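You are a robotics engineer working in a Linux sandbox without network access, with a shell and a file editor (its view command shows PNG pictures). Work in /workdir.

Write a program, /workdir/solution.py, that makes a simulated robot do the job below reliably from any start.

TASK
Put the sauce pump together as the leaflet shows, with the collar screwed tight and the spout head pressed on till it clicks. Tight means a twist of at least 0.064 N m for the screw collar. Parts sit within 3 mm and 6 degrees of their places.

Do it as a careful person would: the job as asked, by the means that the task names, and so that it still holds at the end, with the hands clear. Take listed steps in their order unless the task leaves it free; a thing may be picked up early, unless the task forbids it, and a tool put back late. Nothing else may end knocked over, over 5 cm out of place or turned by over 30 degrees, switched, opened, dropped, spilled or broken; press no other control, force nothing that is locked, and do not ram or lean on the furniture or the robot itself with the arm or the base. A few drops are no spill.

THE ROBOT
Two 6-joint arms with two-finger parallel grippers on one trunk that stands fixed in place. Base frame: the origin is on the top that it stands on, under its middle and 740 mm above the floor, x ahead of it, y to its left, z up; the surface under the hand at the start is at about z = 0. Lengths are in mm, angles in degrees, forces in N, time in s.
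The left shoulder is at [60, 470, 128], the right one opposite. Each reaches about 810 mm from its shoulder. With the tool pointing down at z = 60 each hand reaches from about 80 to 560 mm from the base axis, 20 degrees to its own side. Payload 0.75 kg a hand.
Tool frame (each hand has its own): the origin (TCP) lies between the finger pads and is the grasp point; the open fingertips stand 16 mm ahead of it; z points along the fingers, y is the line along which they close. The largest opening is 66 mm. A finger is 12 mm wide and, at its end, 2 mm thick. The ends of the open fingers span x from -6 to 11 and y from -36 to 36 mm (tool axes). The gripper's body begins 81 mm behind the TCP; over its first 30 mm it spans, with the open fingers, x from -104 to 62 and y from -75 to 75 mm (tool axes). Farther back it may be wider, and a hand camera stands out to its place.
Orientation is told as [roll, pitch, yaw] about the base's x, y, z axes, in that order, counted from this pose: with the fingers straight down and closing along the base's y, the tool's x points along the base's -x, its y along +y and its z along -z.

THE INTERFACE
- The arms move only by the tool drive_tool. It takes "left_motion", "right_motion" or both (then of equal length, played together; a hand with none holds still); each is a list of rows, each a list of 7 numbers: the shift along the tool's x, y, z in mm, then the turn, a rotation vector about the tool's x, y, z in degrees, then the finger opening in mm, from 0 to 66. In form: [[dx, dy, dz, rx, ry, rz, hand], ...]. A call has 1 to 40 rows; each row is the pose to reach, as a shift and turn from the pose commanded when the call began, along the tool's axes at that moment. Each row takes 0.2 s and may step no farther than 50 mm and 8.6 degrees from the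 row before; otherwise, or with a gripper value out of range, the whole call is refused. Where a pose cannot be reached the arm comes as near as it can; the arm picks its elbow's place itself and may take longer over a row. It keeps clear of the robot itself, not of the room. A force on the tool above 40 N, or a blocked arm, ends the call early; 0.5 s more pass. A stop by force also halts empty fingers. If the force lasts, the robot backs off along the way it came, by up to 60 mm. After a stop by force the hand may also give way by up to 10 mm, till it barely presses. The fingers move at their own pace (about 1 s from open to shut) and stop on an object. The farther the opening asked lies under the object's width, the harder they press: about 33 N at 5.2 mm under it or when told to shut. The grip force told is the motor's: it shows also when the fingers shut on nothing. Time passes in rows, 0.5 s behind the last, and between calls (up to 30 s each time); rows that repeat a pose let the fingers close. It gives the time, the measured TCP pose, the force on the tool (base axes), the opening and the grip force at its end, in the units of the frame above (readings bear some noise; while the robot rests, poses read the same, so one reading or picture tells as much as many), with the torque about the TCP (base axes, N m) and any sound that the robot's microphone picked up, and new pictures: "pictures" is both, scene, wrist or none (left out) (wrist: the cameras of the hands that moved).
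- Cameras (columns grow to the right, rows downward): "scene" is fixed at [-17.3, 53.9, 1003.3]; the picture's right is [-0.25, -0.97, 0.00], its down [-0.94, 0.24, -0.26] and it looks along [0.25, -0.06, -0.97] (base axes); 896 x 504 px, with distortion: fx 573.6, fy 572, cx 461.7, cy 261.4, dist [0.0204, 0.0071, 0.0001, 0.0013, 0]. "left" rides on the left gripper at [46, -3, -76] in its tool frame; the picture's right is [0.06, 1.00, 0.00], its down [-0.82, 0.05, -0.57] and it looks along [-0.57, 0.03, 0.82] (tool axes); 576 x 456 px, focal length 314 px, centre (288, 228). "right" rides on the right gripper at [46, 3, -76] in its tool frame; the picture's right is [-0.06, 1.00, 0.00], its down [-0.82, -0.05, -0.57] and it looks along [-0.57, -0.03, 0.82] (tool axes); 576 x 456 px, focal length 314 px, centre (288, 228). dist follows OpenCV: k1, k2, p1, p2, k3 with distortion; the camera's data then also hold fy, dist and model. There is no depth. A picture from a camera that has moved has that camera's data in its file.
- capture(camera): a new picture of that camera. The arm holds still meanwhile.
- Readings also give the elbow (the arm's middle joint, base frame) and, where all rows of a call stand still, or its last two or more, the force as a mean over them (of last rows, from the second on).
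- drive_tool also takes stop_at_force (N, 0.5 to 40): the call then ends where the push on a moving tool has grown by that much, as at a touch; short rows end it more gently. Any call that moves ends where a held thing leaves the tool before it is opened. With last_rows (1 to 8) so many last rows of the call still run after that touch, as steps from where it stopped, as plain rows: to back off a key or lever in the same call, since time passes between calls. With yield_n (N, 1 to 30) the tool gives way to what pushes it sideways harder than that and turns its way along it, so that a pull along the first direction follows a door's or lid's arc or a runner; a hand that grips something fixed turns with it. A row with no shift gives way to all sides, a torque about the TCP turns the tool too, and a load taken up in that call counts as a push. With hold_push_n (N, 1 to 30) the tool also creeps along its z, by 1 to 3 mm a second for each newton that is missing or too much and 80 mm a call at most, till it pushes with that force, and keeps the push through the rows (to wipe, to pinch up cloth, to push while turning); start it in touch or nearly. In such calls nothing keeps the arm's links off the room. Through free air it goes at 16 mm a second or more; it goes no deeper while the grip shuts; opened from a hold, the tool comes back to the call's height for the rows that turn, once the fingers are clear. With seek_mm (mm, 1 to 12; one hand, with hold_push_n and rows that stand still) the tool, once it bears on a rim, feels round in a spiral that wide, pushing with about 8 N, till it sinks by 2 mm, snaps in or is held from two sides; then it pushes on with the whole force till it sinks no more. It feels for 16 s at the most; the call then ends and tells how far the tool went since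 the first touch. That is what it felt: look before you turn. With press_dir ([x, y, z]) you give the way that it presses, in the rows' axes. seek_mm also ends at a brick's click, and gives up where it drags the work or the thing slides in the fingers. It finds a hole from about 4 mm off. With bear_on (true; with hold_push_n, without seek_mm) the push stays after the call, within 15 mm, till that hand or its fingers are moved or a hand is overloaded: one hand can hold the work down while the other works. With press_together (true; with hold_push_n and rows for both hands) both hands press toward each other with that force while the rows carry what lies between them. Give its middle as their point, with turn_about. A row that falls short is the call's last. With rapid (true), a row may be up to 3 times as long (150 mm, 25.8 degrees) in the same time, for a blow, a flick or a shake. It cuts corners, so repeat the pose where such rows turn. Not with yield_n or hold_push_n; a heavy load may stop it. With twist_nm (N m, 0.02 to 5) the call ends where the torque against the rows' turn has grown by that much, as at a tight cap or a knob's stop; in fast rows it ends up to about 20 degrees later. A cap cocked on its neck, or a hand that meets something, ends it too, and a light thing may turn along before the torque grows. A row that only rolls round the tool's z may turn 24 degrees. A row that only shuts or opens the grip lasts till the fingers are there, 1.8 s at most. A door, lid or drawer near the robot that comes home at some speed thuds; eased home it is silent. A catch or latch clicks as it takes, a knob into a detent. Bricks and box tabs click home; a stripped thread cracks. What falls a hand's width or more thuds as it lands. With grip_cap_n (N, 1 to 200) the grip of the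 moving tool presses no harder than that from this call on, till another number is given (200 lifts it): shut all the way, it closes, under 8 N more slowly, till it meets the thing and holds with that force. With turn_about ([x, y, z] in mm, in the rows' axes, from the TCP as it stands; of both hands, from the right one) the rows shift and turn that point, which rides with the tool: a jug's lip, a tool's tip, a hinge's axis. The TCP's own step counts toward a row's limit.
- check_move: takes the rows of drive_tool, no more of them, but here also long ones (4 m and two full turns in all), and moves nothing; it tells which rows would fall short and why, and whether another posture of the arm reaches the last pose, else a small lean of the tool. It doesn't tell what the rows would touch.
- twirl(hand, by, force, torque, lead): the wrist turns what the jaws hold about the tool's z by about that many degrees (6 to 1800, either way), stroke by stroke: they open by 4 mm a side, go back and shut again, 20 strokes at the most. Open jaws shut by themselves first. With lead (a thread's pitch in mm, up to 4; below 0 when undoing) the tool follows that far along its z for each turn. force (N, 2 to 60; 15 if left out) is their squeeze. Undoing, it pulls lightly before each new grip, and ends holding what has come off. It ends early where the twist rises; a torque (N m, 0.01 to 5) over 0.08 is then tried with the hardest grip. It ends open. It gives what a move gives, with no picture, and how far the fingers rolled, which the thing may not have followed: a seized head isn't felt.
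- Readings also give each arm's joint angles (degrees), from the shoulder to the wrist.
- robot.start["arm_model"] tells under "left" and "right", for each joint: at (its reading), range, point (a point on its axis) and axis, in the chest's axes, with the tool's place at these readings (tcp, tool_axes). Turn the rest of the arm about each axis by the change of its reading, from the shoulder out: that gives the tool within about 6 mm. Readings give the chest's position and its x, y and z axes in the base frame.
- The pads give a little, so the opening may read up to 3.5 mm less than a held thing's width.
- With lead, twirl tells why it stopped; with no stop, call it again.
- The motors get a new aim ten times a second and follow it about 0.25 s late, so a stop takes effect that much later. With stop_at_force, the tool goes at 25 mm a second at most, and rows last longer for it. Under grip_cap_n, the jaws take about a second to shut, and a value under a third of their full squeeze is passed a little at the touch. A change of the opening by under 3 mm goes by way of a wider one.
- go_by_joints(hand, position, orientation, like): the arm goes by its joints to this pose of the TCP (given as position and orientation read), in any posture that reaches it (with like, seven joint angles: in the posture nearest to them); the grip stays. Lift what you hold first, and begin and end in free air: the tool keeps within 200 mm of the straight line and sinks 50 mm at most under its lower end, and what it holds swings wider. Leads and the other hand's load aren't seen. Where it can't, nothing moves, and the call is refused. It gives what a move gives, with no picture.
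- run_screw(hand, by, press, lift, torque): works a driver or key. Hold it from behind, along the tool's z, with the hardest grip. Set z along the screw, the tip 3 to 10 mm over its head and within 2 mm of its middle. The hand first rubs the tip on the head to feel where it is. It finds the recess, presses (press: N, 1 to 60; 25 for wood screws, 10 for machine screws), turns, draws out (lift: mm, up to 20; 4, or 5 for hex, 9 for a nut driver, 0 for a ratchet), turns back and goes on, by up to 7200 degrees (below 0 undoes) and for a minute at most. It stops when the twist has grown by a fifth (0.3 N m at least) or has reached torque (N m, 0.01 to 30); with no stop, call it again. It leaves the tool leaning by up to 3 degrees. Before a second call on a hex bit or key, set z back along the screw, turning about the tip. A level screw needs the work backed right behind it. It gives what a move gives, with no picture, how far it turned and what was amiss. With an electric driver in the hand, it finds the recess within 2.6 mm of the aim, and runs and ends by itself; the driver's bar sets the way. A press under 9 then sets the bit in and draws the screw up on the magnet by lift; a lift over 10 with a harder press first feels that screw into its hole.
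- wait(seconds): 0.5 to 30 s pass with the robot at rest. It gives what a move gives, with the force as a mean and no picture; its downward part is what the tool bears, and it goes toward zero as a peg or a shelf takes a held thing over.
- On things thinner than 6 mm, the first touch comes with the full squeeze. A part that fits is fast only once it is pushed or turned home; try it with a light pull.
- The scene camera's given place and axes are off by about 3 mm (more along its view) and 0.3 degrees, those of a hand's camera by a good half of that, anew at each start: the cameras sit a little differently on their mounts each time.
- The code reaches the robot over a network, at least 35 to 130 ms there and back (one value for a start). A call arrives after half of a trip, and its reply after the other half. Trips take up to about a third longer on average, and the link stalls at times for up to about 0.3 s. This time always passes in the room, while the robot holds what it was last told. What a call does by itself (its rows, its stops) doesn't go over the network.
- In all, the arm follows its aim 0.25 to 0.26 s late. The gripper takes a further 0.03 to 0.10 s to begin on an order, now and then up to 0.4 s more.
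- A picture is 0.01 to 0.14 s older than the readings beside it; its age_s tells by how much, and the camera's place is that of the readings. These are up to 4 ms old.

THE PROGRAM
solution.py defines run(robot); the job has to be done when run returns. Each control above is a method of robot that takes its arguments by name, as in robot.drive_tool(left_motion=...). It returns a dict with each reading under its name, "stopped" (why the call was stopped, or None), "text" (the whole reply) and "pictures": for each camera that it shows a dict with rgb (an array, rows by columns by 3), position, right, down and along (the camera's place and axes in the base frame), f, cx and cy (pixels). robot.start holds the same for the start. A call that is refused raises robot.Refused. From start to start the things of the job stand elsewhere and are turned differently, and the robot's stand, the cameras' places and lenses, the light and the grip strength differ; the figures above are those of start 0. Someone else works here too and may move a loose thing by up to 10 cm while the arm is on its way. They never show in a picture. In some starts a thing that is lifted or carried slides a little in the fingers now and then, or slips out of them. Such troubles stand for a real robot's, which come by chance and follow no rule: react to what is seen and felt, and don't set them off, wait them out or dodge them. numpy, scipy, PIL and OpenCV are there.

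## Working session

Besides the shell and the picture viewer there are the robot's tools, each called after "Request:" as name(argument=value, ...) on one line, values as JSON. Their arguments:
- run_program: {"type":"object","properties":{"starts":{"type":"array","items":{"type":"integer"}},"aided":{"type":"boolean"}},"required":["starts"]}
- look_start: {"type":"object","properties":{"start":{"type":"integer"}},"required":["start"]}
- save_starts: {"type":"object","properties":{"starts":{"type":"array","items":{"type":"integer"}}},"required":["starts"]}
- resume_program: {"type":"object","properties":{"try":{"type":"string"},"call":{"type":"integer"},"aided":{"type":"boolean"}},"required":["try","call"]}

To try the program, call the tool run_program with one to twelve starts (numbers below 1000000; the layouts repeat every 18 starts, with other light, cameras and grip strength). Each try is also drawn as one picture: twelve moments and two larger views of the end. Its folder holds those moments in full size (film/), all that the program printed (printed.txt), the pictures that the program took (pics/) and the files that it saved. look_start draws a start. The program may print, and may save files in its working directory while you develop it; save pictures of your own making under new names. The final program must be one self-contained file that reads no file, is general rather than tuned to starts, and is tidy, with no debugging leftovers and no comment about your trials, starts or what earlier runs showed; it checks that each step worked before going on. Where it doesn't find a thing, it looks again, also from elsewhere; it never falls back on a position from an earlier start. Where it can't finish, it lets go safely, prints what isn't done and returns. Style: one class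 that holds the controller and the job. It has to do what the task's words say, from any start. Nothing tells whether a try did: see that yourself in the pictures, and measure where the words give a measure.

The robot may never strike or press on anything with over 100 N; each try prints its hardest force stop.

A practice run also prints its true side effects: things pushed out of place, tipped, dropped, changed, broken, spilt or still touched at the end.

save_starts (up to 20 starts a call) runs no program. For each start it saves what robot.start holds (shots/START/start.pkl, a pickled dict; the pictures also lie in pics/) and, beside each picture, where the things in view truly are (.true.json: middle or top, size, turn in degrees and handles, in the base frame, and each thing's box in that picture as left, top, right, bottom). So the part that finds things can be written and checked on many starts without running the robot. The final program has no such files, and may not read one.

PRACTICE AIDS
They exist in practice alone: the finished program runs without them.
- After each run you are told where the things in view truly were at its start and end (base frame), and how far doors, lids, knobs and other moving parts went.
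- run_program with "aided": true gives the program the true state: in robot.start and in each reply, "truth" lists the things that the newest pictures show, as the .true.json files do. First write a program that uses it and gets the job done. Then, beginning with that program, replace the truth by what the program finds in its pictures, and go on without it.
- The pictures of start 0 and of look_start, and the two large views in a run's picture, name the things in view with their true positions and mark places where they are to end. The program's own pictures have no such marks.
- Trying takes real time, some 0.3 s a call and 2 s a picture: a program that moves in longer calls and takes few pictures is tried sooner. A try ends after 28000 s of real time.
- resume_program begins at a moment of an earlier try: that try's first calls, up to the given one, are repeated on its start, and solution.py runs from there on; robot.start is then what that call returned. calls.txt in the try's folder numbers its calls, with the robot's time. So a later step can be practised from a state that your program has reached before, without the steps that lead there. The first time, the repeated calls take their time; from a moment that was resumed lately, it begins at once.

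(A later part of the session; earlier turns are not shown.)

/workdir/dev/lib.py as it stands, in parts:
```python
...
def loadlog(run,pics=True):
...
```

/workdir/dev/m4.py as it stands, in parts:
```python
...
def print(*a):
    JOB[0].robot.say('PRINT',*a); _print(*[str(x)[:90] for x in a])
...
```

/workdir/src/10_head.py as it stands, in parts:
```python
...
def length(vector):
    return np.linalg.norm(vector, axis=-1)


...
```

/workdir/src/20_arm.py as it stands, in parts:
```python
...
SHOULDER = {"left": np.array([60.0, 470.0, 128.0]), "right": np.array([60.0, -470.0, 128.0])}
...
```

```bash
cd /workdir && cat src/70_steps.py
```

```text
    # ------------------------------------------------------------ taking and setting down

    def sight(self, hand, part, reach):
        """Measures a loose part from close by; it counts as lost if it isn't about where it was."""
        self.ground(part)
        before = part.pose
        self.refine([self.look(hand)], [part], spread_of(part), grid(0, 0, 0, (reach, 1), (reach, 1), 0))
        if part.match < .27:
            part.pose, part.lost = before, True
            raise RuntimeError(f"the {part.name} wasn't where it had been")
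        if length(part.pose[:3, 3] - before[:3, 3]) > 12:
            raise RuntimeError(f"the {part.name} had been moved")

    def check_grip(self, part):
        if abs(self.gap(part.hand) + 1 - part.width) > 4:
            raise RuntimeError(f"the {part.name} wasn't held")

    def check_hold(self, part, view):
        """Notices whether the part has left the fingers, slid down in them or swung between them."""
        self.check_grip(part)
        if part.name in DROPPED:
            return
        before, slides = part.pose, np.outer(range(13), [0, 0, 0, *-view.tools[part.hand][2, :3]])
        for swings in ((0,), range(-30, 31, 2)):
            poses = [frame(PINCH, rot(Y * swing)) @ frame(-PINCH) @ before for swing in swings]
            search_from(poses, [view], part, self.solids(), slides)
            if length(step_between(before, part.pose)) < 2.5:
                part.pose = before
            self.refine([view], [part], HELD)
            if part.match > .4:
                return

    def face_flats(self, part, plan):
        """Turns the grasp onto two of the spring's flats, between which it can't swing; trial grips find them."""
        waves, gaps = [], []
        for turn in (-12, 12, 0):
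            self.move(plan.hand, part.pose @ upright(0 * Z, turn) @ plan.grasp, pace=8)
            self.grip(plan.hand, 0)
            phase = np.radians(SPRING_FLATS * heading(self.tool(plan.hand)[:3, 1]))
            waves.append([np.cos(phase), np.sin(phase), 1])
            gaps.append(self.gap(plan.hand))
            self.grip(plan.hand, plan.width + plan.spare)
        narrowest = heading(-np.linalg.pinv(waves) @ gaps) / SPRING_FLATS
        turn = wrap(narrowest - heading((part.pose @ plan.grasp)[:3, 1]), 360 / SPRING_FLATS)
        plan.grasp = upright(0 * Z, turn) @ plan.grasp
        self.move(plan.hand, part.pose @ plan.grasp, pace=8)

    def pinch(self, part, plan):
        """Closes the fingers on a part, after looks at it on the way there."""
        hand = self.fitter = plan.hand
        self.park(OTHER[hand])
        self.opening[hand] = min(OPEN, plan.width + plan.spare)
        self.failed_grasps.append(part.pose @ plan.grasp)
        self.go_over(hand, backed(part.pose @ plan.grasp, 45))
        self.sight(hand, part, 25)
        self.settle(hand, backed(part.pose @ plan.grasp, 22), 1.5)
        self.sight(hand, part, 6)
        self.settle(hand, backed(part.pose @ plan.grasp, 22), .8)
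        self.move(hand, part.pose @ plan.grasp, pace=8)
        if part.name == "spring" and tilt_of(part.pose) < 5:
            self.face_flats(part, plan)
        self.sight(hand, part, 2)
        self.grip(hand, 0)
        if abs(self.gap(hand) + 1 - plan.width) > 4:
            self.grip(hand, plan.width + plan.spare)
            part.lost = True
            raise RuntimeError(f"the fingers missed the {part.name}")
        part.pose, part.hand, part.width = inverse(self.tool(hand)) @ part.pose, hand, plan.width
        pinch = carry(part.pose @ plan.grasp, PINCH)
        squared = rot(np.degrees(np.cross(part.pose[:3, 2], -Y * part.pose[1, 2])))
        if part.name == "lid":
            squared = rot(Z * -wrap(yaw_of(part.pose), 90)) @ squared
        part.pose = frame(pinch * [1, 0, 1], squared) @ frame(-pinch) @ part.pose

    def take(self, part, plan):
        self.pinch(part, plan)
        here = self.tool(plan.hand)
        self.move(plan.hand, shifted(here, 12 * Z), shifted(here, 30 * Z), pace=8)
        self.check_hold(part, self.look(plan.hand))
        self.failed_grasps.pop()

    def holding_at(self, part, goal, height):
        return shifted(goal, Z * height) @ inverse(part.pose)

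    def height_over(self, part, goal):
        return self.world_pose(part)[2, 3] - goal[2, 3]

    def lower(self, part, goal, height, lowest, press=4.0):
        """Lowers a held part over the goal till the hand trails by press mm; gives the height that it got to."""
        while height > lowest:
            before, height = self.height_over(part, goal), max(lowest, height - 4)
            self.move(part.hand, self.holding_at(part, goal, height), pace=5)
            reached = self.height_over(part, goal)
            pushed = self.reply[part.hand + "_ft_force"][2] > 8
            if reached - height > press + 5 * (not pushed) and before - reached < 1.5:
                break
        return self.height_over(part, goal)

    def ease_down(self, part, goal, start, lowest):
        """Lowers a held part in small steps, steering as it goes; tells whether it got down without a touch."""
        hand, forces = part.hand, []
        for height in np.linspace(start, lowest, round((start - lowest) / 1.1) + 1)[1:]:
            self.move(hand, self.holding_at(part, goal, height))
            forces.append(self.reply[hand + "_ft_force"][2])
            if forces[-1] > min(np.median(forces), 4) + 3.1:
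                return False
            self.trim[hand] = self.trim[hand] + .3 * (self.goal[hand] - self.joints[hand])
        return True

    def release(self, part, spare=14.0):
        """Stops pressing, opens the fingers and draws them back."""
        hand, here = part.hand, self.tool(part.hand)
        self.goal[hand] = self.joints[hand]
        self.grip(hand, 0)
        part.pose, part.hand = self.world_pose(part), None
        self.grip(hand, part.width + spare)
        self.move(hand, backed(here, 20), backed(here, 40), pace=8)

    def set_down(self, part, goal):
        hand = part.hand
        self.go_over(hand, self.holding_at(part, goal, 24))
        self.settle(hand, self.holding_at(part, goal, 14), 1.5)
        self.check_hold(part, self.look(hand))
        if self.lower(part, goal, 14, -8, 3) > 8:
            raise RuntimeError(f"something was in the {part.name}'s way")
        self.release(part)
        part.pose = upright([*part.pose[:2, 3], goal[2, 3]], yaw_of(part.pose))
        self.sight(hand, part, 8)

    def seat(self, name, turn):
        """Where a part's foot belongs; the turn counts from the jar's."""
        fit = FITS[name]
        base = self.things[fit.base].pose
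        mouth = carry(base, Z * (fit.seat + fit.entry))
        if name == "collar":
            mouth = (mouth + self.things["barrel"].pose[:3, 3]) / 2
        return upright([*mouth[:2], base[2, 3] + fit.seat], yaw_of(self.things["jar"].pose) + turn)

    def plan_fit(self, part):
        fit = FITS[part.name]
        goals = [(shifted(self.seat(part.name, turn), Z * fit.release), 0) for turn in fit.turns]
        return self.plan(part, goals, fit.lean, fit.entry - fit.release + 12)

    def fetch(self, part):
        """Takes a part so that it can be fitted, after standing it in a better place if need be."""
        plan = self.plan_fit(part)
        if plan is None or plan.cost > 6:
            goals = []
            for spot, cost in self.free_spots(part):
                for yaws in ((0, 180), (60, 240), (120, 300)) if part.name == "head" else (range(0, 360, 30),):
                    onward = self.plan_fit(Record(name=part.name, pose=upright(spot, yaws[0])))
                    goals += [(upright(spot, yaw), cost + onward.cost) for yaw in yaws if onward]
            aside = self.plan(part, goals, 90, 0)
            if aside and (plan is None or aside.cost + 3 < plan.cost):
                self.take(part, aside)
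                self.set_down(part, aside.goal)
                plan = self.plan_fit(part)
        if plan is None:
            part.lost = True
            raise RuntimeError(f"no way was found to take the {part.name}")
        self.take(part, plan)

    def put_aside(self, part):
        """Stands a held part on a free spot."""
        options = [(cost + self.strain(part.hand, pose) + 12 / max(.01, self.room([pose], part.width + 14)), goal)
                   for spot, cost in self.free_spots(part) for goal in (upright(spot, yaw) for yaw in range(0, 360, 30))
                   for pose in [self.holding_at(part, goal, 5)]]
        self.set_down(part, min(options, key=lambda option: option[0])[1])

    # ------------------------------------------------------------ fitting

    def sight_pump(self, views):
        """Measures what has been built so far; once the lid is on, the jar and the parts go where that is seen."""
        cover = self.things[self.built[:2][-1]]
        before = cover.pose
        self.refine(views, [cover], (.3, .3, 2, 3, 3, 1), grid(0, 0, (4, 2), (8, 1), (8, 1), 0))
        if cover.seen < 20 or cover.match < .35:
            cover.pose, self.things["jar"].lost = before, cover.seen >= 20
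        if self.things["jar"].lost:
            raise RuntimeError("the jar wasn't where it had been")
        for name in set(self.built) - {cover.name}:
            self.things[name].pose = cover.pose @ inverse(before) @ self.things[name].pose
        tops = [self.things[name] for name in ("barrel", "plunger") if name in self.built]
        for part in tops:
            part.pose = shifted(part.pose, Z * (self.seat(part.name, 0) - part.pose)[2, 3])
        if tops:
            self.refine(views, tops, (.4, .4, .1, 1.2, 1.2, .15))

    def easiest_turn(self, part):
        """The turn at which a held part is best fitted, or None if it can't be as it is held."""
        fit, costs = FITS[part.name], {}
        for turn in fit.turns:
            poses = [self.holding_at(part, self.seat(part.name, turn), up) for up in (fit.entry + 12, fit.release)]
            costs[turn] = (3 * self.strain(part.hand, poses[0]) + self.strain(part.hand, poses[1])
                           + 12 / max(.01, self.room(poses, part.width + 14, self.built)))
        turn = min(costs, key=costs.get)
        return turn if costs[turn] < 100 and tilt_of(part.pose @ frame(axes=DOWN)) < fit.lean + 12 else None

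    def look_past(self, part, views):
        """Adds a picture to the views, and measures the held part and what it goes on."""
        views.append(self.look(part.hand))
        self.check_hold(part, views[-1])
        self.sight_pump(views)

    def line_up(self, part, turn):
        """Holds the part over its place, after a look past it at what it goes on."""
        hand, entry, views = part.hand, FITS[part.name].entry, []
        for height, aside in ((48, 140) if part.name == "lid" else (22, -26), (14, 0)):
            pose = self.holding_at(part, self.seat(part.name, turn), entry + height)
            ways = [shifted(pose, unit(pose[:3, 0] * [1, 1, 0]) * aside * share) for share in (1, .7, .4, 0)]
            pose = next((one for one in ways if self.strain(hand, one) < np.inf), None)
            if pose is not None:
                if not views:
                    self.go_over(hand, pose)
                self.settle(hand, pose, 1.5)
                self.look_past(part, views)

    def turn_in(self, part, goal, height):
        """Turns the barrel on the socket's rim till its square drops in; gives its pose and height then."""
        way = np.sign(self.joints[part.hand][5]) * -SIDE[part.hand] or 1
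        for _ in range(33):
            goal = goal @ upright(0 * Z, 3 * way)
            self.move(part.hand, self.holding_at(part, goal, height - 6), pace=8)
            if self.height_over(part, goal) < height - 2.5:
                return goal, self.lower(part, goal, height - 6, -10)
        return goal, height

    def press_home(self, part, goal, height):
        """Lowers a part that has entered its place as far as it goes; gives the pose and height that it got to."""
        fit = FITS[part.name]
        height = self.lower(part, goal, height, fit.release - 10)
        if part.name == "head" and height < fit.entry - 6 and "snap" not in self.heard:
            height = self.lower(part, goal, height - 4, -20, 14)
        if part.name == "barrel" and abs(height - SQUARE_DEPTH) < 6:
            return self.turn_in(part, goal, height)
        return goal, height

    def insert(self, part, turn):
        """Lowers a held part into its place; where it lands on a rim, it is lifted and tried a little aside."""
        hand, fit = part.hand, FITS[part.name]
        height, self.heard = fit.entry + 7, ""
        for hop in HOPS:
            goal, free = shifted(self.seat(part.name, turn), rot(Z * yaw_of(self.tool(hand))) @ hop), True
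            if height > fit.entry:
                self.settle(hand, self.holding_at(part, goal, height), .5)
                free = self.ease_down(part, goal, height, fit.release if part.name in DROPPED else fit.entry - 6)
            else:
                self.move(hand, self.holding_at(part, goal, height), pace=4)
            height = self.height_over(part, goal)
            if part.name == "head" or free and part.name not in DROPPED:
                goal, height = self.press_home(part, goal, height - 2)
                turn = yaw_of(goal) - yaw_of(self.things["jar"].pose)
                if height > fit.release + 3 and "snap" not in self.heard:
                    self.check_hold(part, self.look(hand))
                    height = self.height_over(part, goal)
            if height < fit.release - 6:
                break
            if height < fit.release + 3.5 or "snap" in self.heard:
                return self.check_grip(part)
            height = height + 7 if height < fit.entry - 20 else fit.entry + 7
            self.move(hand, self.holding_at(part, goal, height), pace=5)
            self.look_past(part, [])
        raise RuntimeError(f"the {part.name} didn't go into its place")

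    def put_in(self, part):
        """Brings a part from where it stands, or from the hand, to its place and lets it go there."""
        if part.hand and (part.name == "spring" or self.easiest_turn(part) is None):
            self.put_aside(part)
        if not part.hand:
            self.fetch(part)
        turn = self.easiest_turn(part)
        if turn is None:
            raise RuntimeError(f"the {part.name} couldn't be fitted as it was held")
        self.line_up(part, turn)
        self.insert(part, turn)
        self.release(part, 10 if part.name in DROPPED else 14)

    def screw_on(self, collar, cocked=False):
        """Twirls the collar down its thread till the wrist feels the twist rise; a cocked one is undone first."""
        hand, self.tight = self.fitter, False
        pose = frame(collar.pose[:3, 3] + 19 * Z, pointing(heading(collar.pose[:3, 3] - SHOULDER[hand])))
        self.grip(hand, OPEN)
        if length(self.tool(hand)[:3, 3] - shifted(pose, 40 * Z)[:3, 3]) > 20:
            self.go_over(hand, shifted(pose, 40 * Z))
        self.settle(hand, shifted(pose, 30 * Z), 1.5)
        self.refine([self.look(hand)], [collar], (.5, .5, .1, 2, 2, 2))
        pose = frame(collar.pose[:3, 3] + 19 * Z, pose[:3, :3])
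        self.settle(hand, shifted(pose, 22 * Z), .6)
        self.move(hand, pose, pace=8)
        if cocked:
            self.note(self.robot.twirl(hand=hand, by=-720, force=40, lead=-THREAD_PITCH))
        rolled = 0.0
        while rolled < 1300 and not (rolled and self.reply["stopped"]):
            self.note(self.robot.twirl(hand=hand, by=720, force=10, torque=TIGHT_TWIST, lead=THREAD_PITCH))
            rolled += max(90.0, self.reply["fingers rolled"])
        self.tight = "twist" in (self.reply["stopped"] or "")
        self.restart_from_readings(hand)
        self.move(hand, shifted(self.tool(hand), 25 * Z), shifted(self.tool(hand), 62 * Z), pace=12)
        self.reset_aim(hand)
        if not self.tight:
            raise RuntimeError("the collar didn't get tight")

    def press_again(self, head):
        """Takes hold of the head where it sits on the stem, turns it toward the label and presses it home."""
        plan = self.plan_fit(head)
        if plan is None:
            raise RuntimeError("no way was found to take the head")
        self.pinch(head, plan)
        goal = self.seat("head", FITS["head"].turns[0])
        height, self.heard = self.height_over(head, goal), ""
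        self.move(plan.hand, self.holding_at(head, goal, height), pace=8)
        self.press_home(head, goal, height)
        self.release(head)
```

```bash
cd /workdir && cat src/80_work.py src/90_run.py; cat dev/m4.py dev/full3.py dev/wrap.py dev/build.sh
```

```text
    # ------------------------------------------------------------ checking

    def peek(self, hand):
        """A picture straight down the barrel."""
        eye = carry(self.things["barrel"].pose, 227 * Z)
        poses = [frame(eye, pointing(yaw, pitch)) @ frame(-MOUNT[hand][:3, 3])
                 for yaw in range(0, 360, 20) for pitch in (5, 15)]
        pose = sorted(poses, key=lambda pose: self.strain(hand, pose))[self.setbacks % 3 * 2]
        self.view_at(hand, pose)
        self.settle(hand, pose, 1.5)
        view = self.look(hand)
        self.sight_pump([view])
        return view

    def find_in_mouth(self, part, views):
        """Looks for the spring standing or leaning in the barrel's mouth."""
        poses = [frame(carry(self.things["barrel"].pose, 104 * Z), rot(Z * turn) @ rot(Y * tilt)) @ frame(-8 * Z)
                 for tilt in (2, 14, 28) for turn in range(0, 360, 30)]
        search_from(poses, views, part, self.solids(), grid(0, 0, 0, (6, 1), (6, 1), (9, 1.5)))
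        self.refine(views, [part], (6, 6, 1, 3, 3, 3))
        part.lost = part.match < LEAST_MATCH

    def is_seated(self, part):
        """Looks whether a part is in its place.  If it isn't, it is known where it sits instead, or lost."""
        name, fit, hand = part.name, FITS[part.name], self.fitter
        if name in DROPPED:
            part.lost = True
            if shows_inside(self.peek(hand), self.things["barrel"].pose, name):
                part.pose, part.lost = self.seat(name, 0), False
                return True
            if name == "spring":
                self.find_in_mouth(part, self.views_of(carry(self.seat(name, 0), 85 * Z), (-45, 45), -10, 190, hand))
            return False
        top = carry(self.seat(name, 0), Z * extremes(part.shape, frame())[1])
        views = self.views_of(top, (-45, 45), -10, 190, hand)
        if name != "lid":
            self.sight_pump(views)
        seat = min((self.seat(name, turn) for turn in fit.turns),
                   key=lambda pose: abs(wrap(yaw_of(pose) - yaw_of(part.pose))))
        turns = {"head": range(0, 360, 4), "lid": range(-12, 13, 3)}.get(name, (0,))
        poses, part.lost = [seat @ upright(Z * (fit.entry // 2), turn) for turn in turns], False
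        search_from(poses, views, part, self.solids(), grid(0, 0, 0, (3, 1.5), (3, 1.5), (fit.entry / 2 + 6, 1)))
        self.refine(views, [part], (3, 3, 5, 3, 3, 3))
        if part.match < LEAST_MATCH:
            part.pose, part.lost = seat, True
            return False
        off = step_between(seat, part.pose)
        if abs(off[5]) > 2.5 or tilt_of(part.pose) > 4 or name != "lid" and max(length(off[3:5]), abs(off[2]) - 1) > 3:
            return False
        part.pose = shifted(part.pose, -off[5] * Z)
        return True

    def on_pump(self, part):
        """Whether a part was last let go or seen over its place."""
        return not part.hand and length((part.pose - self.seat(part.name, 0))[:2, 3]) < 14

    # ------------------------------------------------------------ the job

    def fit(self, name):
        """Gets one part into its place from wherever it is now."""
        if self.things["jar"].lost:
            self.find_pump_again()
        seated = self.on_pump(self.things[name]) and self.is_seated(self.things[name])
        if self.things[name].lost:
            self.find_again(name)
        part = self.things[name]
        if name == "collar" and self.on_pump(part) and self.height_over(part, self.seat(name, 0)) < 12:
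            self.screw_on(part, cocked=self.tight and not seated)
        elif name == "head" and self.on_pump(part) and self.height_over(part, self.seat(name, 0)) < 8:
            self.press_again(part)
        elif not seated:
            self.put_in(part)
            if name == "collar":
                self.screw_on(part)
        if not self.is_seated(part):
            raise RuntimeError(f"the {name} didn't sit in its place")
        self.built.append(name)

    def get_clear(self):
        """After a setback: finds out whether a part is still held, and lifts the hands off whatever they touch."""
        for hand in SIDE:
            part = self.held(hand)
            if part:
                self.grip(hand, 0)
                if self.gap(hand) < 3:
                    part.pose, part.hand, part.lost = self.world_pose(part), None, True
                    self.grip(hand, part.width + 8)
                else:
                    part.width = self.gap(hand) + 1
            here = self.tool(hand)
            if length(here[:3, 3] - PARK[hand][:3, 3]) > 50:
                self.move(hand, *self.climb(hand, here, here[2, 3] + 30)[1:2], pace=10)
                self.reset_aim(hand)

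    def keep_trying(self, step, *arguments):
        """Begins a step anew after each setback, a few times at most; tells whether it got done."""
        for attempt in range(ATTEMPTS):
            try:
                if attempt:
                    self.get_clear()
                step(*arguments)
                return True
            except (RuntimeError, self.robot.Refused) as setback:
                self.setbacks += 1
                print(f"Setback: {setback}.")
        return False

    def let_go(self):
        for hand in SIDE:
            if self.held(hand):
                self.put_aside(self.held(hand))
            self.park(hand)

    def work(self):
        done = self.keep_trying(self.get_to_know_table) and all(self.keep_trying(self.fit, name) for name in FITS)
        self.keep_trying(self.let_go)
        if done:
            print("The pump is put together.")
        else:
            print("Not fitted:", ", ".join(name for name in FITS if name not in self.built))


def run(robot):
    PumpJob(robot).work()
def tr(job,n):
    t=job.robot.truth.get(n)
    return f"{n}:{t['centre']} z{t['foot_top_z']} yaw{t['yaw']} tilt{t['tilt']}" if t else n+':?'
def feel(job,h): return f"F{np.array(job.reply[h+'_ft_force'])} gap{job.gap(h)}"
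def traced(name,after):
    f=getattr(PumpJob,name)
    def g(self,*a,**k):
        t=time.process_time(); r=f(self,*a,**k); self.dt=time.process_time()-t; after(self,r,*a,**k); return r
    setattr(PumpJob,name,g)
_refine=PumpJob.refine
def refine(self,views,bodies,spread,steps=None):
    old=[b.pose for b in bodies]; _refine(self,views,bodies,spread,steps); who=sys._getframe(1).f_code.co_name
    if who=='scan' or not views: return
    for b,o in zip(bodies,old):
        w=self.world_pose(b); self.robot.say(' ',who,b.name,'by',step_between(o,b.pose).round(1),'m%.2f s%.0f'%(b.match,b.seen),'at',w[:3,3].round(1),'yaw%.0f tilt%.1f'%(yaw_of(w),tilt_of(w)),('in %s'%b.pose[:3,3].round(1)) if b.hand else '',tr(self,b.name))
    for k,v in enumerate(views[-2:] if who=='is_seated' else views[-1:]): snap(self,v,bodies,who+'_'+bodies[0].name+'ab'[k])
PumpJob.refine=refine
def brief(b): return f"{middle_of(b).round().astype(int)} y{yaw_of(b.pose):.0f} t{tilt_of(b.pose):.0f} m{b.match:.2f} s{b.seen:.0f}"
traced('scan',lambda s,r,V,n,*a: s.robot.say('scan',n,len(V),'t%.0f'%s.dt,*[brief(b)+' |' for b in r[:2]],tr(s,n)))
traced('plan',lambda s,r,p,g,l,h: hasattr(p,'shape') and s.robot.say('plan',p.name,'none' if r is None else f'{r.hand} {r.cost:.1f} {r.spare} {s.joints_to(r.hand,p.pose@r.grasp).round()} {r.goal[:3,3].round()}','t%.1f'%s.dt))
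traced('lower',lambda s,r,p,g,h,l,*a: s.robot.say('lower',p.name,'from %.1f to %.1f'%(h,r),'off',(s.world_pose(p)[:2,3]-g[:2,3]).round(1),feel(s,p.hand)))
_ease=PumpJob.ease_down
def ease(s,p,g,a,b):
    mv=s.move; log=[]
    def move(*x,**k):
        mv(*x,**k); log.append((s.reply[p.hand+'_ft_force'][2],*(rot(-Z*yaw_of(s.tool(p.hand)))@(s.world_pose(p)[:3,3]-g[:3,3]))))
    s.move=move
    try: r=_ease(s,p,g,a,b)
    finally: del s.move
    log=np.array(log); s.robot.say('ease',p.name,'FREE' if r else 'TOUCH','h%.1f'%(log[-1,3]-FITS[p.name].entry),'hop',(rot(-Z*yaw_of(s.tool(p.hand)))@(g[:3,3]-s.seat(p.name,0)[:3,3]))[:2].round(1),'off',log[:,1:3].mean(0).round(1),log[:,1:3].std(0).round(1),'last',log[-1,1:3].round(1),'Fz',*['%.0f'%f for f in log[:,0]])
    return r
PumpJob.ease_down=ease
traced('turn_in',lambda s,r,p,g,h: s.robot.say('turn_in','%.0f deg'%wrap(yaw_of(r[0])-yaw_of(g)),'%.1f -> %.1f'%(h,r[1])))
traced('screw_on',lambda s,r,*a,**k: s.robot.say('screw_on',s.tight,k))
traced('pinch',lambda s,r,p,pl: s.robot.say('pinch',p.name,'gap',s.gap(pl.hand)))
traced('press_again',lambda s,r,p: s.robot.say('press_again',s.heard))
def peeked(s,v,*a):
    snap(s,v,[],'peek%d'%len(s.built)); f=lambda *a: shades(v,s.things['barrel'].pose,*a)
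    s.robot.say('peek',len(s.built),'wall %.0f flange %.0f glint %.0f ring %.0f core %.0f'%(np.median(f(100,12)),np.median(f(86.4,20)),np.percentile(f(16,1,2,3,4,5),92),np.median(f(63,9,10,11,12,13).max(0)),np.median(f(63,5,6,7))))
traced('peek',peeked)
traced('face_label',lambda s,r,*a: s.robot.say('label: jar yaw %.0f'%yaw_of(s.things['jar'].pose),tr(s,'jar')))
traced('calibrate',lambda s,r,V: s.robot.say('cal',len(V),'t%.1f'%s.dt,*[(n,step_between(b.guess,b.pose)[2:5].round(1),round(b.match,2)) for n,b in s.things.items() if n in LARGE]))
traced('get_to_know_table',lambda s,r: checkpoint(s,'cal'))
traced('fit',lambda s,r,n: (s.robot.say('DONE',tr(s,n),s.heard),checkpoint(s,n)))
_print=print; JOB=[]
def print(*a):
    JOB[0].robot.say('PRINT',*a); _print(*[str(x)[:90] for x in a])
def safe(f):
    def run(robot):
        job=PumpJob(Spy(robot)); JOB[:]=[job]
        try: f(job)
        except Exception: job.robot.say(traceback.format_exc()); _print(traceback.format_exc()[-300:])
    return run
ATTEMPTS=5
@safe
def run(job): job.work()
# ---------------------------------------------------------------- DEV
import pickle, time, os, sys, traceback, glob
np.set_printoptions(precision=2, suppress=True, linewidth=200)
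TN={'sauce jar':'jar','pump lid':'lid','pump barrel':'barrel','valve ball':'ball','pump spring':'spring','plunger':'plunger','screw collar':'collar','spout head':'head','green parts tray':'parts tray','green lid tray':'lid tray'}
def true_pose(t):
    n=TN[t['name']]; p=np.array([*t['centre'][:2],t['foot_top_z'][0]]); yaw=t['yaw']
    if n=='head':
        yaw-=90; p[:2]-=27.5*np.array([np.cos(np.radians(yaw)),np.sin(np.radians(yaw))])
    return upright(p,yaw)
class Spy:
    def __init__(s,robot):
        s.r=robot; s.n=0; s.truth={}; s.Refused=robot.Refused; s.start=robot.start; s.f=open('log.pkl','wb'); s.t=open('dev.txt','w'); s.put('start',{},robot.start)
    def put(s,name,kw,r):
        e={k:v for k,v in r.items() if k!='pictures'}; e['call']=name; e['kw']=kw; e['n']=s.n
        e['pictures']={c:{**{k:v for k,v in p.items() if k!='rgb'},'png':cv2.imencode('.png',np.asarray(p['rgb'])[:,:,::-1])[1].tobytes()} for c,p in (r.get('pictures') or {}).items()}
        for t in r.get('truth') or []: s.truth[TN.get(t['name'],t['name'])]=t
        pickle.dump(e,s.f); s.f.flush()
        extra=[l for l in r.get('text','').split('\n') if not l.startswith(('left','right','time_s','chest')) and l.strip()]
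        if extra and name!='start': s.say('  >>',name,' | '.join(extra)[:400])
    def say(s,*a): s.t.write(" ".join(map(str,(s.n,*a)))+"\n"); s.t.flush()
    def __getattr__(s,name):
        f=getattr(s.r,name)
        def call(**kw):
            r=f(**kw); s.n+=1; s.put(name,kw,r); return r
        return call
def dots(im,uv,col=(255,0,255),sc=1,org=(0,0),r=8):
    for u,v in uv:
        if abs(u)<3000 and abs(v)<3000: cv2.circle(im,(int(round(((u-org[0]+.5)*sc-.5)*8)),int(round(((v-org[1]+.5)*sc-.5)*8))),r,col,-1,cv2.LINE_AA,3)
def snap(job,v,bodies,tag,others=None):
    im=cv2.resize(v.rgb,None,fx=2,fy=2,interpolation=cv2.INTER_CUBIC)
    for b,col in zip(bodies,[(255,0,255),(0,255,255)]*9):
        rows,pl,n=seen_edges(v,b,job.solids() if others is None else others); dots(im,pl[in_sight(v,pl)&(rows[:,9]>0)],col,2)
    os.makedirs('ov',exist_ok=True); cv2.imwrite(f'ov/{job.robot.n:04d}_{tag}.jpg',im[:,:,::-1],[1,88])
def checkpoint(job,tag):
    pickle.dump(({k:v for k,v in job.__dict__.items() if k!='robot'},job.robot.truth),open(f'ck_{tag}.pkl','wb')); job.robot.say('CHECKPOINT',tag)
def restore(job,path):
    d,t=pickle.load(open(path,'rb')); job.__dict__.update(d); job.robot.truth={**t,**job.robot.truth}; job.note(job.robot.start)
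    for b in job.things.values(): b.shape=SHAPES[b.name]
#!/bin/bash
cd /workdir
if [ -z "$1" ]; then cat src/[1-9]*.py > solution.py; else cat src/[1-8]*.py dev/wrap.py "$@" > solution.py; fi
python -c "compile(open('solution.py').read(),'s','exec')"
python dev/names.py
```

```bash
cd /workdir && cat dev/hold.py dev/rp2.py dev/s.sh dev/c.sh dev/rep.py; cat /tmp/b3.py; ls /tmp/hold_025* /tmp/sq.pkl; nproc; ls runs | tail -30
```

```text
exec(open('/workdir/dev/data.py').read())
import copy
def holds(pat='*'):
    for f in sorted(glob.glob(f'/tmp/hold_{pat}.pkl')):
        for o in pickle.load(open(f,'rb')):
            o.view.rgb=cv2.imdecode(o.view.rgb,1); o.view.free=np.unpackbits(o.view.free)[:456*576].reshape(456,576).astype(bool)
            for b in o.others+[o.part]: b.shape=SHAPES[b.name]
            j=PumpJob.__new__(PumpJob); j.things={b.name:b for b in o.others+[o.part]}; j.errors=o.errors; j.check_grip=lambda p:None; o.job=j
            w=place_in(o.view,o.part); o.dz=extremes(o.part.shape,w)[0]-o.truth['foot_top_z'][0] if o.truth else np.nan
            yield o
# rp2.py RUN checkpoint hookfile [solution]: replays a run from a checkpoint on, with hooks
import sys,pickle,os,cv2,numpy as np
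RUN,ck,hook=sys.argv[1:4]; D=f'/workdir/runs/{RUN}'; f=open(D+'/log.pkl','rb'); os.makedirs('/tmp/rp/'+RUN,exist_ok=True)
src=open(sys.argv[4] if len(sys.argv)>4 else D+'/solution.py').read(); hook=open(hook).read(); os.chdir('/tmp/rp/'+RUN)
N=[int(l.split()[0]) for l in open(D+'/dev.txt') if l.split()[1:3]==['CHECKPOINT',ck]][-1]
class End(BaseException): pass
def nxt(dec=True):
    try: e=pickle.load(f)
    except EOFError: raise End
    for p in e['pictures'].values():
        png=p.pop('png'); p['rgb']=cv2.imdecode(np.frombuffer(png,np.uint8),1)[:,:,::-1].copy()
    return e
for k in range(N+1):
    e=nxt()
    if 'left_position' in e: last=e
class R:
    class Refused(Exception): pass
    start=last
    def __getattr__(s,n):
        def call(**kw):
            e=nxt()
            if e['call']!=n or set(e['kw'])!=set(kw) or kw.get('pictures')!=e['kw'].get('pictures'): sys.stdout.write(f'DIVERGED at {e["n"]}\n'); raise End
            return e
        return call
exec(compile(src,'solution','exec'))
def put(s,name,kw,r):
    for t in r.get('truth') or []: s.truth[TN.get(t['name'],t['name'])]=t
    s.now={TN.get(t['name']):t for t in r.get('truth') or []}
Spy.put=put; snap=checkpoint=lambda *a,**k:None; out=_print; _print=lambda *a:None
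exec(compile(hook,'hook','exec'))
job=PumpJob(Spy(R())); JOB[:]=[job]; restore(job,f'{D}/ck_{ck}.pkl'); job.robot.n=N
try: all(job.keep_trying(job.fit,n) for n in FITS if n not in job.built)
except End: pass
if 'finish' in globals(): finish()
#!/bin/bash
# s.sh RUNGLOB [pattern] [width]
for d in /workdir/runs/$1; do echo "== $(basename $d)"; grep -E "${2:-PRINT|TOUCH|DONE|Trace|Error|screw_on|>>|turn_in}" $d/dev.txt | bash /workdir/dev/c.sh ${3:-150}; done
sed -E 's/ doubt \[[^]]*\]//; s/ +/ /g; s/\[ /[/g; s/\.0([],])/\1/g' | cut -c1-${1:-230}
def rep(path,*pairs):
    s=open('/workdir/'+path).read()
    for a,b in zip(pairs[::2],pairs[1::2]):
        assert s.count(a)==1,(path,s.count(a),a)
        s=s.replace(a,b)
    open('/workdir/'+path,'w').write(s)
exec(open('/workdir/dev/data.py').read())
O=pickle.load(open('/tmp/sq.pkl','rb'))
def mk(a=35,c=2.3,z=68.5,w=1):
    return shape(oblong(a,a,z,c,step=1.5),*[line(rot(Z*t)@[a/2,s*(a/2-c),z],rot(Z*t)@[a/2,s*(a/2-c),83],ANY,w,step=1.5) for t in (0,90,180,270) for s in (1,-1)],rods=[rod(24,83.6,86.4,weight=0),rod(16,0,z,weight=0)],blocks=[block(a,a-2*c,z,84),block(a-2*c,a,z,84)])
T=np.arange(-45,45,1.5); F=mk(); import collections; R=collections.defaultdict(list)
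for o in O:
    r=[]
    for t in T:
        b=Record(shape=F,pose=o.pose@upright(0*Z,t),hand=None); rows,pl,n=seen_edges(o.view,b); r.append(sweep(o.view,rows,n,0,np.zeros((1,6)))[:,0])
    r=np.array(r); R[o.run].append((r,o))
for run,L in R.items():
    def best(r):
        s=(r[:,0]-.3*r[:,1])/np.sqrt(r[:,1]+30); k=s.argmax(); far=abs(wrap(T-T[k],90))>10
        return '%.1f (%.1f/%.1f)'%(T[k],s[k],s[far].max())
    print(run,'ALL',best(sum(r for r,o in L)),'|',*['el%.0f d%.0f %s'%(o.el,o.d,best(r)) for r,o in L])
/tmp/hold_025_start0.pkl
/tmp/hold_025_start1.pkl
/tmp/hold_025_start2.pkl
/tmp/hold_025_start4.pkl
/tmp/hold_025_start5.pkl
/tmp/hold_025_start6.pkl
/tmp/hold_025_start7.pkl
/tmp/hold_025_start8.pkl
/tmp/hold_025_start9.pkl
/tmp/sq.pkl
2
015_start4
016_start4
017_start4
018_start4
019_start2
019_start5
020_start2
020_start3
020_start5
020_start6
020_start8
020_start9
021_start10
021_start14
022_start10
022_start14
023_start10
023_start14
024_start10
024_start14
024_start3
025_start0
025_start1
025_start2
025_start4
025_start5
025_start6
025_start7
025_start8
025_start9
```

```bash
cd /workdir && cat dev/calls.py dev/tr.py dev/pics.py dev/ov.py dev/lib.py; dev/s.sh '025*' 'twirl|screw_on' 260 | head -60
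```

```text
import sys
exec(open('/workdir/dev/lib.py').read())
L=loadlog(sys.argv[1],False); a,b=int(sys.argv[2]),int(sys.argv[3])
for e in L[a:b+1]:
    if e['call']=='capture': continue
    h='left' if 'left_motion' in e['kw'] or e['kw'].get('hand')=='left' else 'right'
    m=e['kw'].get(h+'_motion')
    print(e['n'],h[0],len(m) if m else e['call'],np.array(m[-1]).round(1) if m else '',e[h+'_position'],np.array(e[h+'_joint angles'])[[0,1,3,4,5,6]],e[h+'_ft_force'],e[h+'_finger_gap'],e.get('heard') or '',e.get('stopped') or '')
import sys
exec(open('/workdir/dev/lib.py').read())
L=loadlog(sys.argv[1],False); a,b=int(sys.argv[2]),int(sys.argv[3]); names=sys.argv[4].split(',')
for e in L[a:b+1]:
    if e.get('truth') and e['pictures']:
        T={TN.get(t['name']):t for t in e['truth']}; c=list(e['pictures'])[0]
        print(e['n'],c[0],e.get(c+'_finger_gap'),*[f"{n[:3]} {T[n]['centre']} z{T[n]['foot_top_z']} y{T[n]['yaw']} t{T[n]['tilt']}".replace('.0','').replace(', ',' ') for n in names if n in T])
import sys
exec(open('/workdir/dev/lib.py').read())
# pics.py RUN a b step scale cols crop names
L=loadlog(sys.argv[1],False); a,b,st=map(int,sys.argv[2:5]); sc=float(sys.argv[5]); cols=int(sys.argv[6]); crop=[int(x) for x in sys.argv[7].split(',')]; names=sys.argv[8].split(',') if len(sys.argv)>8 else []
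ims=[]
for e in [e for e in L[a:b+1] if e['pictures']][::st]:
    c,p=list(e['pictures'].items())[0]; im=cv2.imdecode(np.frombuffer(p['png'],np.uint8),1)[:,:,::-1]
    if c!='scene': im=im[crop[1]:crop[3],crop[0]:crop[2]][::-1,::-1]
    ims.append(label(cv2.resize(im,None,fx=sc,fy=sc,interpolation=cv2.INTER_AREA if sc<1 else cv2.INTER_CUBIC),e['n']))
    if names: print(e['n'],*[f"{TN[t['name']]} {t['centre']} z{t['foot_top_z']} y{t['yaw']} t{t['tilt']}".replace('.0','') for t in e.get('truth',[]) if TN.get(t['name']) in names])
mont(ims,cols)
import sys,glob,cv2,numpy as np
exec(open('/workdir/dev/lib.py').read())
run=sys.argv[1]; sel=sys.argv[2].split(','); sc=float(sys.argv[3]); cols=int(sys.argv[4]); crop=[int(x) for x in sys.argv[5].split(',')] if len(sys.argv)>5 else None
ims=[]
for f in sorted(glob.glob(f'/workdir/runs/{run}/ov/*.jpg')):
    n=f.split('/')[-1][:-4]
    if any((int(n[:4])==int(s) if s.isdigit() else s in n) for s in sel):
        im=cv2.imread(f)[:,:,::-1]
        if crop: im=im[2*crop[1]:2*crop[3],2*crop[0]:2*crop[2]]
        ims.append(label(cv2.resize(im[::-1,::-1],None,fx=sc/2,fy=sc/2,interpolation=cv2.INTER_AREA),(f.split('/')[-3][4:]+' ' if '*' in run else '')+n))
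mont(ims,cols)
import glob, os, pickle, json, sys, time
for _f in sorted(glob.glob('/workdir/src/[1-4]*.py')):
    exec(compile(open(_f).read(), _f, 'exec'))
np.set_printoptions(precision=2, suppress=True, linewidth=200)
def load(run):
    L = pickle.load(open(glob.glob(f'/workdir/runs/{run}/log.pkl')[0],'rb'))
    for e in L:
        for c,p in e.get('pictures',{}).items():
            p['rgb'] = cv2.imdecode(np.frombuffer(p['png'],np.uint8),1)[:,:,::-1].copy()
    return L
def mont(ims,cols,out='/workdir/view/a.png'):
    H=max(i.shape[0] for i in ims); W=max(i.shape[1] for i in ims)
    rows=(len(ims)+cols-1)//cols
    M=np.zeros((H*rows,W*cols,3),np.uint8)
    for k,i in enumerate(ims): M[k//cols*H:k//cols*H+i.shape[0],k%cols*W:k%cols*W+i.shape[1]]=i if i.ndim==3 else i[...,None]
    cv2.imwrite(out,M[:,:,::-1])
def dots(im,uv,col=(255,0,255),sc=1,org=(0,0),r=8):
    for u,v in uv:
        if abs(u)<3000 and abs(v)<3000: cv2.circle(im,(int(round(((u-org[0]+.5)*sc-.5)*8)),int(round(((v-org[1]+.5)*sc-.5)*8))),r,col,-1,cv2.LINE_AA,3)
    return im
def label(im,s):
    im=np.ascontiguousarray(im); cv2.putText(im,str(s),(3,13),0,.45,(0,0,0),3); cv2.putText(im,str(s),(3,13),0,.45,(255,255,0),1); return im
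exec(open('/workdir/dev/shapes.py').read())
def read_of(e,h): return frame(e[h+'_position'],Rotation.from_euler('xyz',e[h+'_orientation'],degrees=True).as_matrix()@DOWN)
def view_of(e,c,errors=None):
    rd={h:read_of(e,h) for h in SIDE}; q={h:np.array(e[h+'_joint angles'])[[0,1,3,4,5,6]] for h in SIDE}
    v=make_view(c,e['pictures'][c],rd,q,e[c+'_finger_gap'] if c!='scene' else 0)
    set_camera(v,errors or noerr()); return v
def noerr(): return dict(left=np.zeros(20),right=np.zeros(20),scene=np.zeros(6))
def show(v,bodies,others=(),sc=1,crop=None,gamma=1,flip=False,found=False):
    im=v.rgb if gamma==1 else (255*(v.rgb/255.)**gamma).astype(np.uint8)
    org=(0,0)
    if crop is not None:
        c,w=crop; c=project(v,np.array(c,float))[0] if len(c)==3 else c
        org=(int(c[0]-w/2),int(c[1]-w/2)); im=cv2.warpAffine(im,np.array([[1.,0,-org[0]],[0,1,-org[1]]]),(w,w))
    im=cv2.resize(im,None,fx=sc,fy=sc,interpolation=cv2.INTER_CUBIC if sc>1 else cv2.INTER_AREA)
    for b in bodies:
        rows,pl,n=seen_edges(v,b,others); k=(in_sight(v,pl)|(b.shape is v.fingers))&(rows[:,9]>0)
        dots(im,pl[k],(255,0,255),sc,org,7)
    return np.ascontiguousarray(im[::-1,::-1]) if flip else im
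TN={'sauce jar':'jar','pump lid':'lid','pump barrel':'barrel','valve ball':'ball','pump spring':'spring','plunger':'plunger','screw collar':'collar','spout head':'head','green parts tray':'parts tray','green lid tray':'lid tray'}
def true_pose(t):
    n=TN[t['name']]; p=np.array([*t['centre'][:2],t['foot_top_z'][0]]); yaw=t['yaw']
    if n=='head': yaw-=90; p[:2]-=27.5*np.array([np.cos(np.radians(yaw)),np.sin(np.radians(yaw))])
    return upright(p,yaw)
def true_bodies(L,spread=(.1,.1,.4,.5,.5,.2)):
    B={}
    for e in L:
        for t in e.get('truth',[]):
            n=TN.get(t['name'])
            if n and n not in B: B[n]=Record(name=n,shape=mk(n.split()[-1]),pose=true_pose(t),guess=true_pose(t),spread=np.array(spread),hand=None)
    return B
def loadlog(run,pics=True):
    f=open(glob.glob(f'/workdir/runs/{run}/log.pkl')[0],'rb'); L=[]
    while True:
        try: e=pickle.load(f)
        except EOFError: break
        if pics:
            for p in e['pictures'].values(): p['rgb']=cv2.imdecode(np.frombuffer(p['png'],np.uint8),1)[:,:,::-1].copy()
        L.append(e)
    return L
def shot_truth(s):
    T={}
    for k in (s%18,s%18+18):
        for f in glob.glob(f'/workdir/shots/{k}/pics/*.true.json'):
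            j=json.load(open(f))
            for t in (j if isinstance(j,list) else j.get('things',j.get('truth'))): T.setdefault(TN.get(t['name'],t['name']),t)
    return T
== 025_start0
== 025_start1
427 screw_on collar by [0.4 -0.1 -0. -0.2 -0.3 -0.7] m0.46 s95 at [183.8 99.9 119.3] yaw-94 tilt0.5 collar:[187, 101, 128] z[119, 136] yaw-40.0 tilt0
434 >> twirl fingers rolled: 156.0 | strokes: 4 | stopped: the twist at the wrist rose to the torque asked for
436 screw_on True {}
450 screw_on collar by [0.2 -0. 0. -0.1 0.4 0.1] m0.48 s96 at [184. 96.2 118.2] yaw-97 tilt1.0 collar:[187, 97, 127] z[118, 135] yaw168.0 tilt0
456 >> twirl fingers rolled: -720.0 | strokes: 6
457 >> twirl fingers rolled: 720.0 | strokes: 6
458 >> twirl fingers rolled: 13.0 | strokes: 2 | stopped: the twist at the wrist rose to the torque asked for
460 screw_on True {'cocked': True}
== 025_start2
575 screw_on collar by [0.5 0.4 0. 0.1 0.5 -0. ] m0.44 s97 at [300.1 59.9 120.3] yaw59 tilt0.2 collar:[300, 61, 128] z[119, 136] yaw32.0 tilt0
582 >> twirl fingers rolled: 640.0 | strokes: 8
583 >> twirl fingers rolled: 84.0 | strokes: 3 | stopped: the twist at the wrist rose to the torque asked for
585 screw_on True {}
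== 025_start4
435 screw_on collar by [0.4 0.1 0. 0.5 -0.3 -0.3] m0.43 s96 at [322. 162.1 119.1] yaw1 tilt0.2 collar:[315, 166, 128] z[119, 136] yaw-177.0 tilt0
440 >> twirl fingers rolled: 690.0 | strokes: 5
441 >> twirl fingers rolled: 18.0 | strokes: 2 | stopped: the twist at the wrist rose to the torque asked for
443 screw_on True {}
== 025_start5
594 screw_on collar by [0.4 0.4 -0. 0.4 -0.4 0.2] m0.48 s97 at [289.1 89.7 119.7] yaw-53 tilt0.4 collar:[292, 95, 128] z[119, 136] yaw5.0 tilt0
599 >> twirl fingers rolled: 720.0 | strokes: 6
600 >> twirl fingers rolled: 1.0 | strokes: 2 | stopped: the twist at the wrist rose to the torque asked for
602 screw_on True {}
== 025_start6
== 025_start7
433 screw_on collar by [0.4 0.1 0. 0. -0.5 -0.5] m0.38 s97 at [273.5 116.3 119.4] yaw-62 tilt0.2 collar:[274, 117, 128] z[119, 136] yaw-149.0 tilt0
440 >> twirl fingers rolled: 690.0 | strokes: 5
441 >> twirl fingers rolled: 23.0 | strokes: 2 | stopped: the twist at the wrist rose to the torque asked for
443 screw_on True {}
== 025_start8
474 screw_on collar by [0.5 0.3 -0. -0.1 0.3 -0.3] m0.44 s93 at [350.2 74.7 119.6] yaw-48 tilt0.2 collar:[350, 76, 128] z[119, 136] yaw-153.0 tilt0
477 >> twirl fingers rolled: 521.0 | strokes: 8
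478 >> twirl fingers rolled: 202.0 | strokes: 5 | stopped: the twist at the wrist rose to the torque asked for
480 screw_on True {}
== 025_start9
442 screw_on collar by [0.3 0.4 0. 0.2 -0.7 -1.1] m0.40 s96 at [317. 19.7 118.2] yaw19 tilt1.0 collar:[318, 18, 128] z[119, 136] yaw166.0 tilt0
449 >> twirl stopped: the force on the tool changed by as much as was asked; the commanded pose is now the measured one | fingers rolled: 204.0 | strokes: 4
462 screw_on collar by [0.1 -0.3 -0. -0.4 -0. -0.2] m0.47 s99 at [315.9 20.6 117.6] yaw18 tilt2.9 collar:[318, 18, 126] z[118, 135] yaw-36.0 tilt0
469 >> twirl fingers rolled: 404.0 | strokes: 7
470 >> twirl fingers rolled: 23.0 | strokes: 2 | stopped: the twist at the wrist rose to the torque asked for
472 screw_on True {'cocked': False}
```

```bash
cd /workdir && cat > /tmp/tw.py <<'E'
exec(open('/workdir/dev/lib.py').read())
for run in sorted(glob.glob('/workdir/runs/02[1-5]*')):
    run=run.split('/')[-1]; L=loadlog(run,False)
    for k,e in enumerate(L):
        if e['call']=='twirl':
            h=e['kw']['hand']; p=L[k-1]
            print(run,e['n'],h[0],{a:b for a,b in e['kw'].items() if a!='hand'},'dt%.0f'%(e['time_s']-p['time_s']),'d',np.subtract(e[h+'_position'],p[h+'_position']).round(1),'q6 %.0f>%.0f'%(p[h+'_joint angles'][6],e[h+'_joint angles'][6]),'r%.0f'%length(np.array(e[h+'_position'][:2])-SHOULDER[h][:2]),e.get('fingers rolled'),e.get('strokes'),(e['stopped'] or '')[:12],'gap',p[h+'_finger_gap'],e[h+'_finger_gap'],e.get('heard') or '')
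E
python /tmp/tw.py | sed "s/'//g"; ls runs/025_start2; cat runs/025_start2/*.txt | grep -iE "collar" | grep -v "by \[" | tail -8 | cut -c1-300
```

```text
024_start10 628 l {by: 720, force: 10, torque: 0.12, lead: 3.0} dt77 d [ 1.2 -0.7 -4.8] q6 0>-148 r407 690.0 5  gap 65.9 66.0 
024_start10 629 l {by: 720, force: 10, torque: 0.12, lead: 3.0} dt26 d [0.3 1.1 0.1] q6 -148>-84 r406 39.0 2 the twist at gap 66.0 61.2 
024_start14 429 l {by: 720, force: 10, torque: 0.12, lead: 3.0} dt65 d [-0.5  1.3 -7.7] q6 0>61 r419 720.0 7  gap 66.0 66.0 
024_start14 430 l {by: 720, force: 10, torque: 0.12, lead: 3.0} dt14 d [ 0.4 -0.4 -0.2] q6 61>42 r419 6.0 2 the twist at gap 66.0 63.2 
024_start3 633 l {by: 720, force: 10, torque: 0.12, lead: 3.0} dt68 d [-0.1  0.9  3. ] q6 -0>-149 r395 690.0 5  gap 66.1 66.1 
024_start3 634 l {by: 720, force: 10, torque: 0.12, lead: 3.0} dt24 d [ 0.   1.  -2.3] q6 -149>-5 r394 19.0 2 the twist at gap 66.1 62.6 
025_start1 434 l {by: 720, force: 10, torque: 0.12, lead: 3.0} dt57 d [  1.4  -1.2 -14.8] q6 1>-47 r395 156.0 4 the twist at gap 66.0 66.0 
025_start1 456 l {by: -720, force: 40, lead: -3.0} dt77 d [0.1 1.3 4.1] q6 1>-1 r395 -720.0 6  gap 66.0 66.0 
025_start1 457 l {by: 720, force: 10, torque: 0.12, lead: 3.0} dt54 d [ 1.  -0.8 -2.4] q6 -1>0 r396 720.0 6  gap 66.0 63.6 
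025_start1 458 l {by: 720, force: 10, torque: 0.12, lead: 3.0} dt15 d [ 0.2  0.7 -0.1] q6 0>-28 r396 13.0 2 the twist at gap 63.6 63.4 
025_start2 582 l {by: 720, force: 10, torque: 0.12, lead: 3.0} dt72 d [-3.2  0.6 -6.7] q6 -1>-158 r474 640.0 8  gap 65.7 63.5 
025_start2 583 l {by: 720, force: 10, torque: 0.12, lead: 3.0} dt27 d [ 1.2 -0.1  0.6] q6 -158>-89 r475 84.0 3 the twist at gap 63.5 62.3 
025_start4 440 l {by: 720, force: 10, torque: 0.12, lead: 3.0} dt76 d [-0.3 -0.6  3.9] q6 3>-145 r395 690.0 5  gap 65.6 66.0 
025_start4 441 l {by: 720, force: 10, torque: 0.12, lead: 3.0} dt25 d [-0.1  0.2 -2.4] q6 -145>0 r395 18.0 2 the twist at gap 66.0 62.4 
025_start5 599 l {by: 720, force: 10, torque: 0.12, lead: 3.0} dt69 d [ 0.5  0.2 -4.2] q6 5>-1 r447 720.0 6  gap 65.8 66.0 
025_start5 600 l {by: 720, force: 10, torque: 0.12, lead: 3.0} dt15 d [-0.6  0.4 -0.7] q6 -1>-14 r446 1.0 2 the twist at gap 66.0 61.9 
025_start7 440 l {by: 720, force: 10, torque: 0.12, lead: 3.0} dt70 d [-4.1  0.  -8.8] q6 -0>-160 r410 690.0 5  gap 65.9 65.9 
025_start7 441 l {by: 720, force: 10, torque: 0.12, lead: 3.0} dt25 d [ 1.6  2.1 -1.9] q6 -160>-18 r409 23.0 2 the twist at gap 65.9 61.1 
025_start8 477 l {by: 720, force: 10, torque: 0.12, lead: 3.0} dt63 d [-1.   1.2 -4.7] q6 6>-152 r489 521.0 8  gap 65.8 62.2 
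025_start8 478 l {by: 720, force: 10, torque: 0.12, lead: 3.0} dt46 d [0.9 0.7 0.7] q6 -152>-84 r489 202.0 5 the twist at gap 62.2 61.5 
025_start9 449 l {by: 720, force: 10, torque: 0.12, lead: 3.0} dt56 d [-1.3  2.5 29.6] q6 -1>-162 r513 204.0 4 the force on gap 66.0 66.0 
025_start9 469 l {by: 720, force: 10, torque: 0.12, lead: 3.0} dt86 d [ -1.5   0.8 -12. ] q6 -0>-152 r512 404.0 7  gap 66.0 66.0 
025_start9 470 l {by: 720, force: 10, torque: 0.12, lead: 3.0} dt25 d [ 5.   2.6 -3.2] q6 -152>-116 r512 23.0 2 the twist at gap 66.0 61.1 
calls.txt
ck_ball.pkl
ck_barrel.pkl
ck_cal.pkl
ck_collar.pkl
ck_head.pkl
ck_lid.pkl
ck_plunger.pkl
ck_spring.pkl
dev.txt
film
film.png
log.pkl
ov
pics
printed.txt
solution.py
504 plan collar left 0.9 22 [ 83.  40.  71.  -1.  69. -38.] [298.  61. 121.] t0.2
515 pinch collar gap 40.7
542 ease collar FREE h-3.7 hop [0. 0.] off [-0.1 -0.3] [0.4 0.1] last [-0.4 -0.1] Fz 1 -2 0 2 1 0 2 2 -2 1 3 3
554 lower collar from 55.3 to 12.3 off [-0.4 -2.2] F[ 1.6 -2.7 13.6] gap40.7
561 lower collar from 16.5 to 12.7 off [-0.2 -2.3] F[-0.8 -1.  14.2] gap40.7
569 lower collar from 16.8 to 5.9 off [ 1.6 -1.7] F[ 1.2 -0.9 11.9] gap40.7
589 DONE collar:[298.0, 61.0, 122.0] z[113.0, 130.0] yaw33.0 tilt0 
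589 CHECKPOINT collar
```

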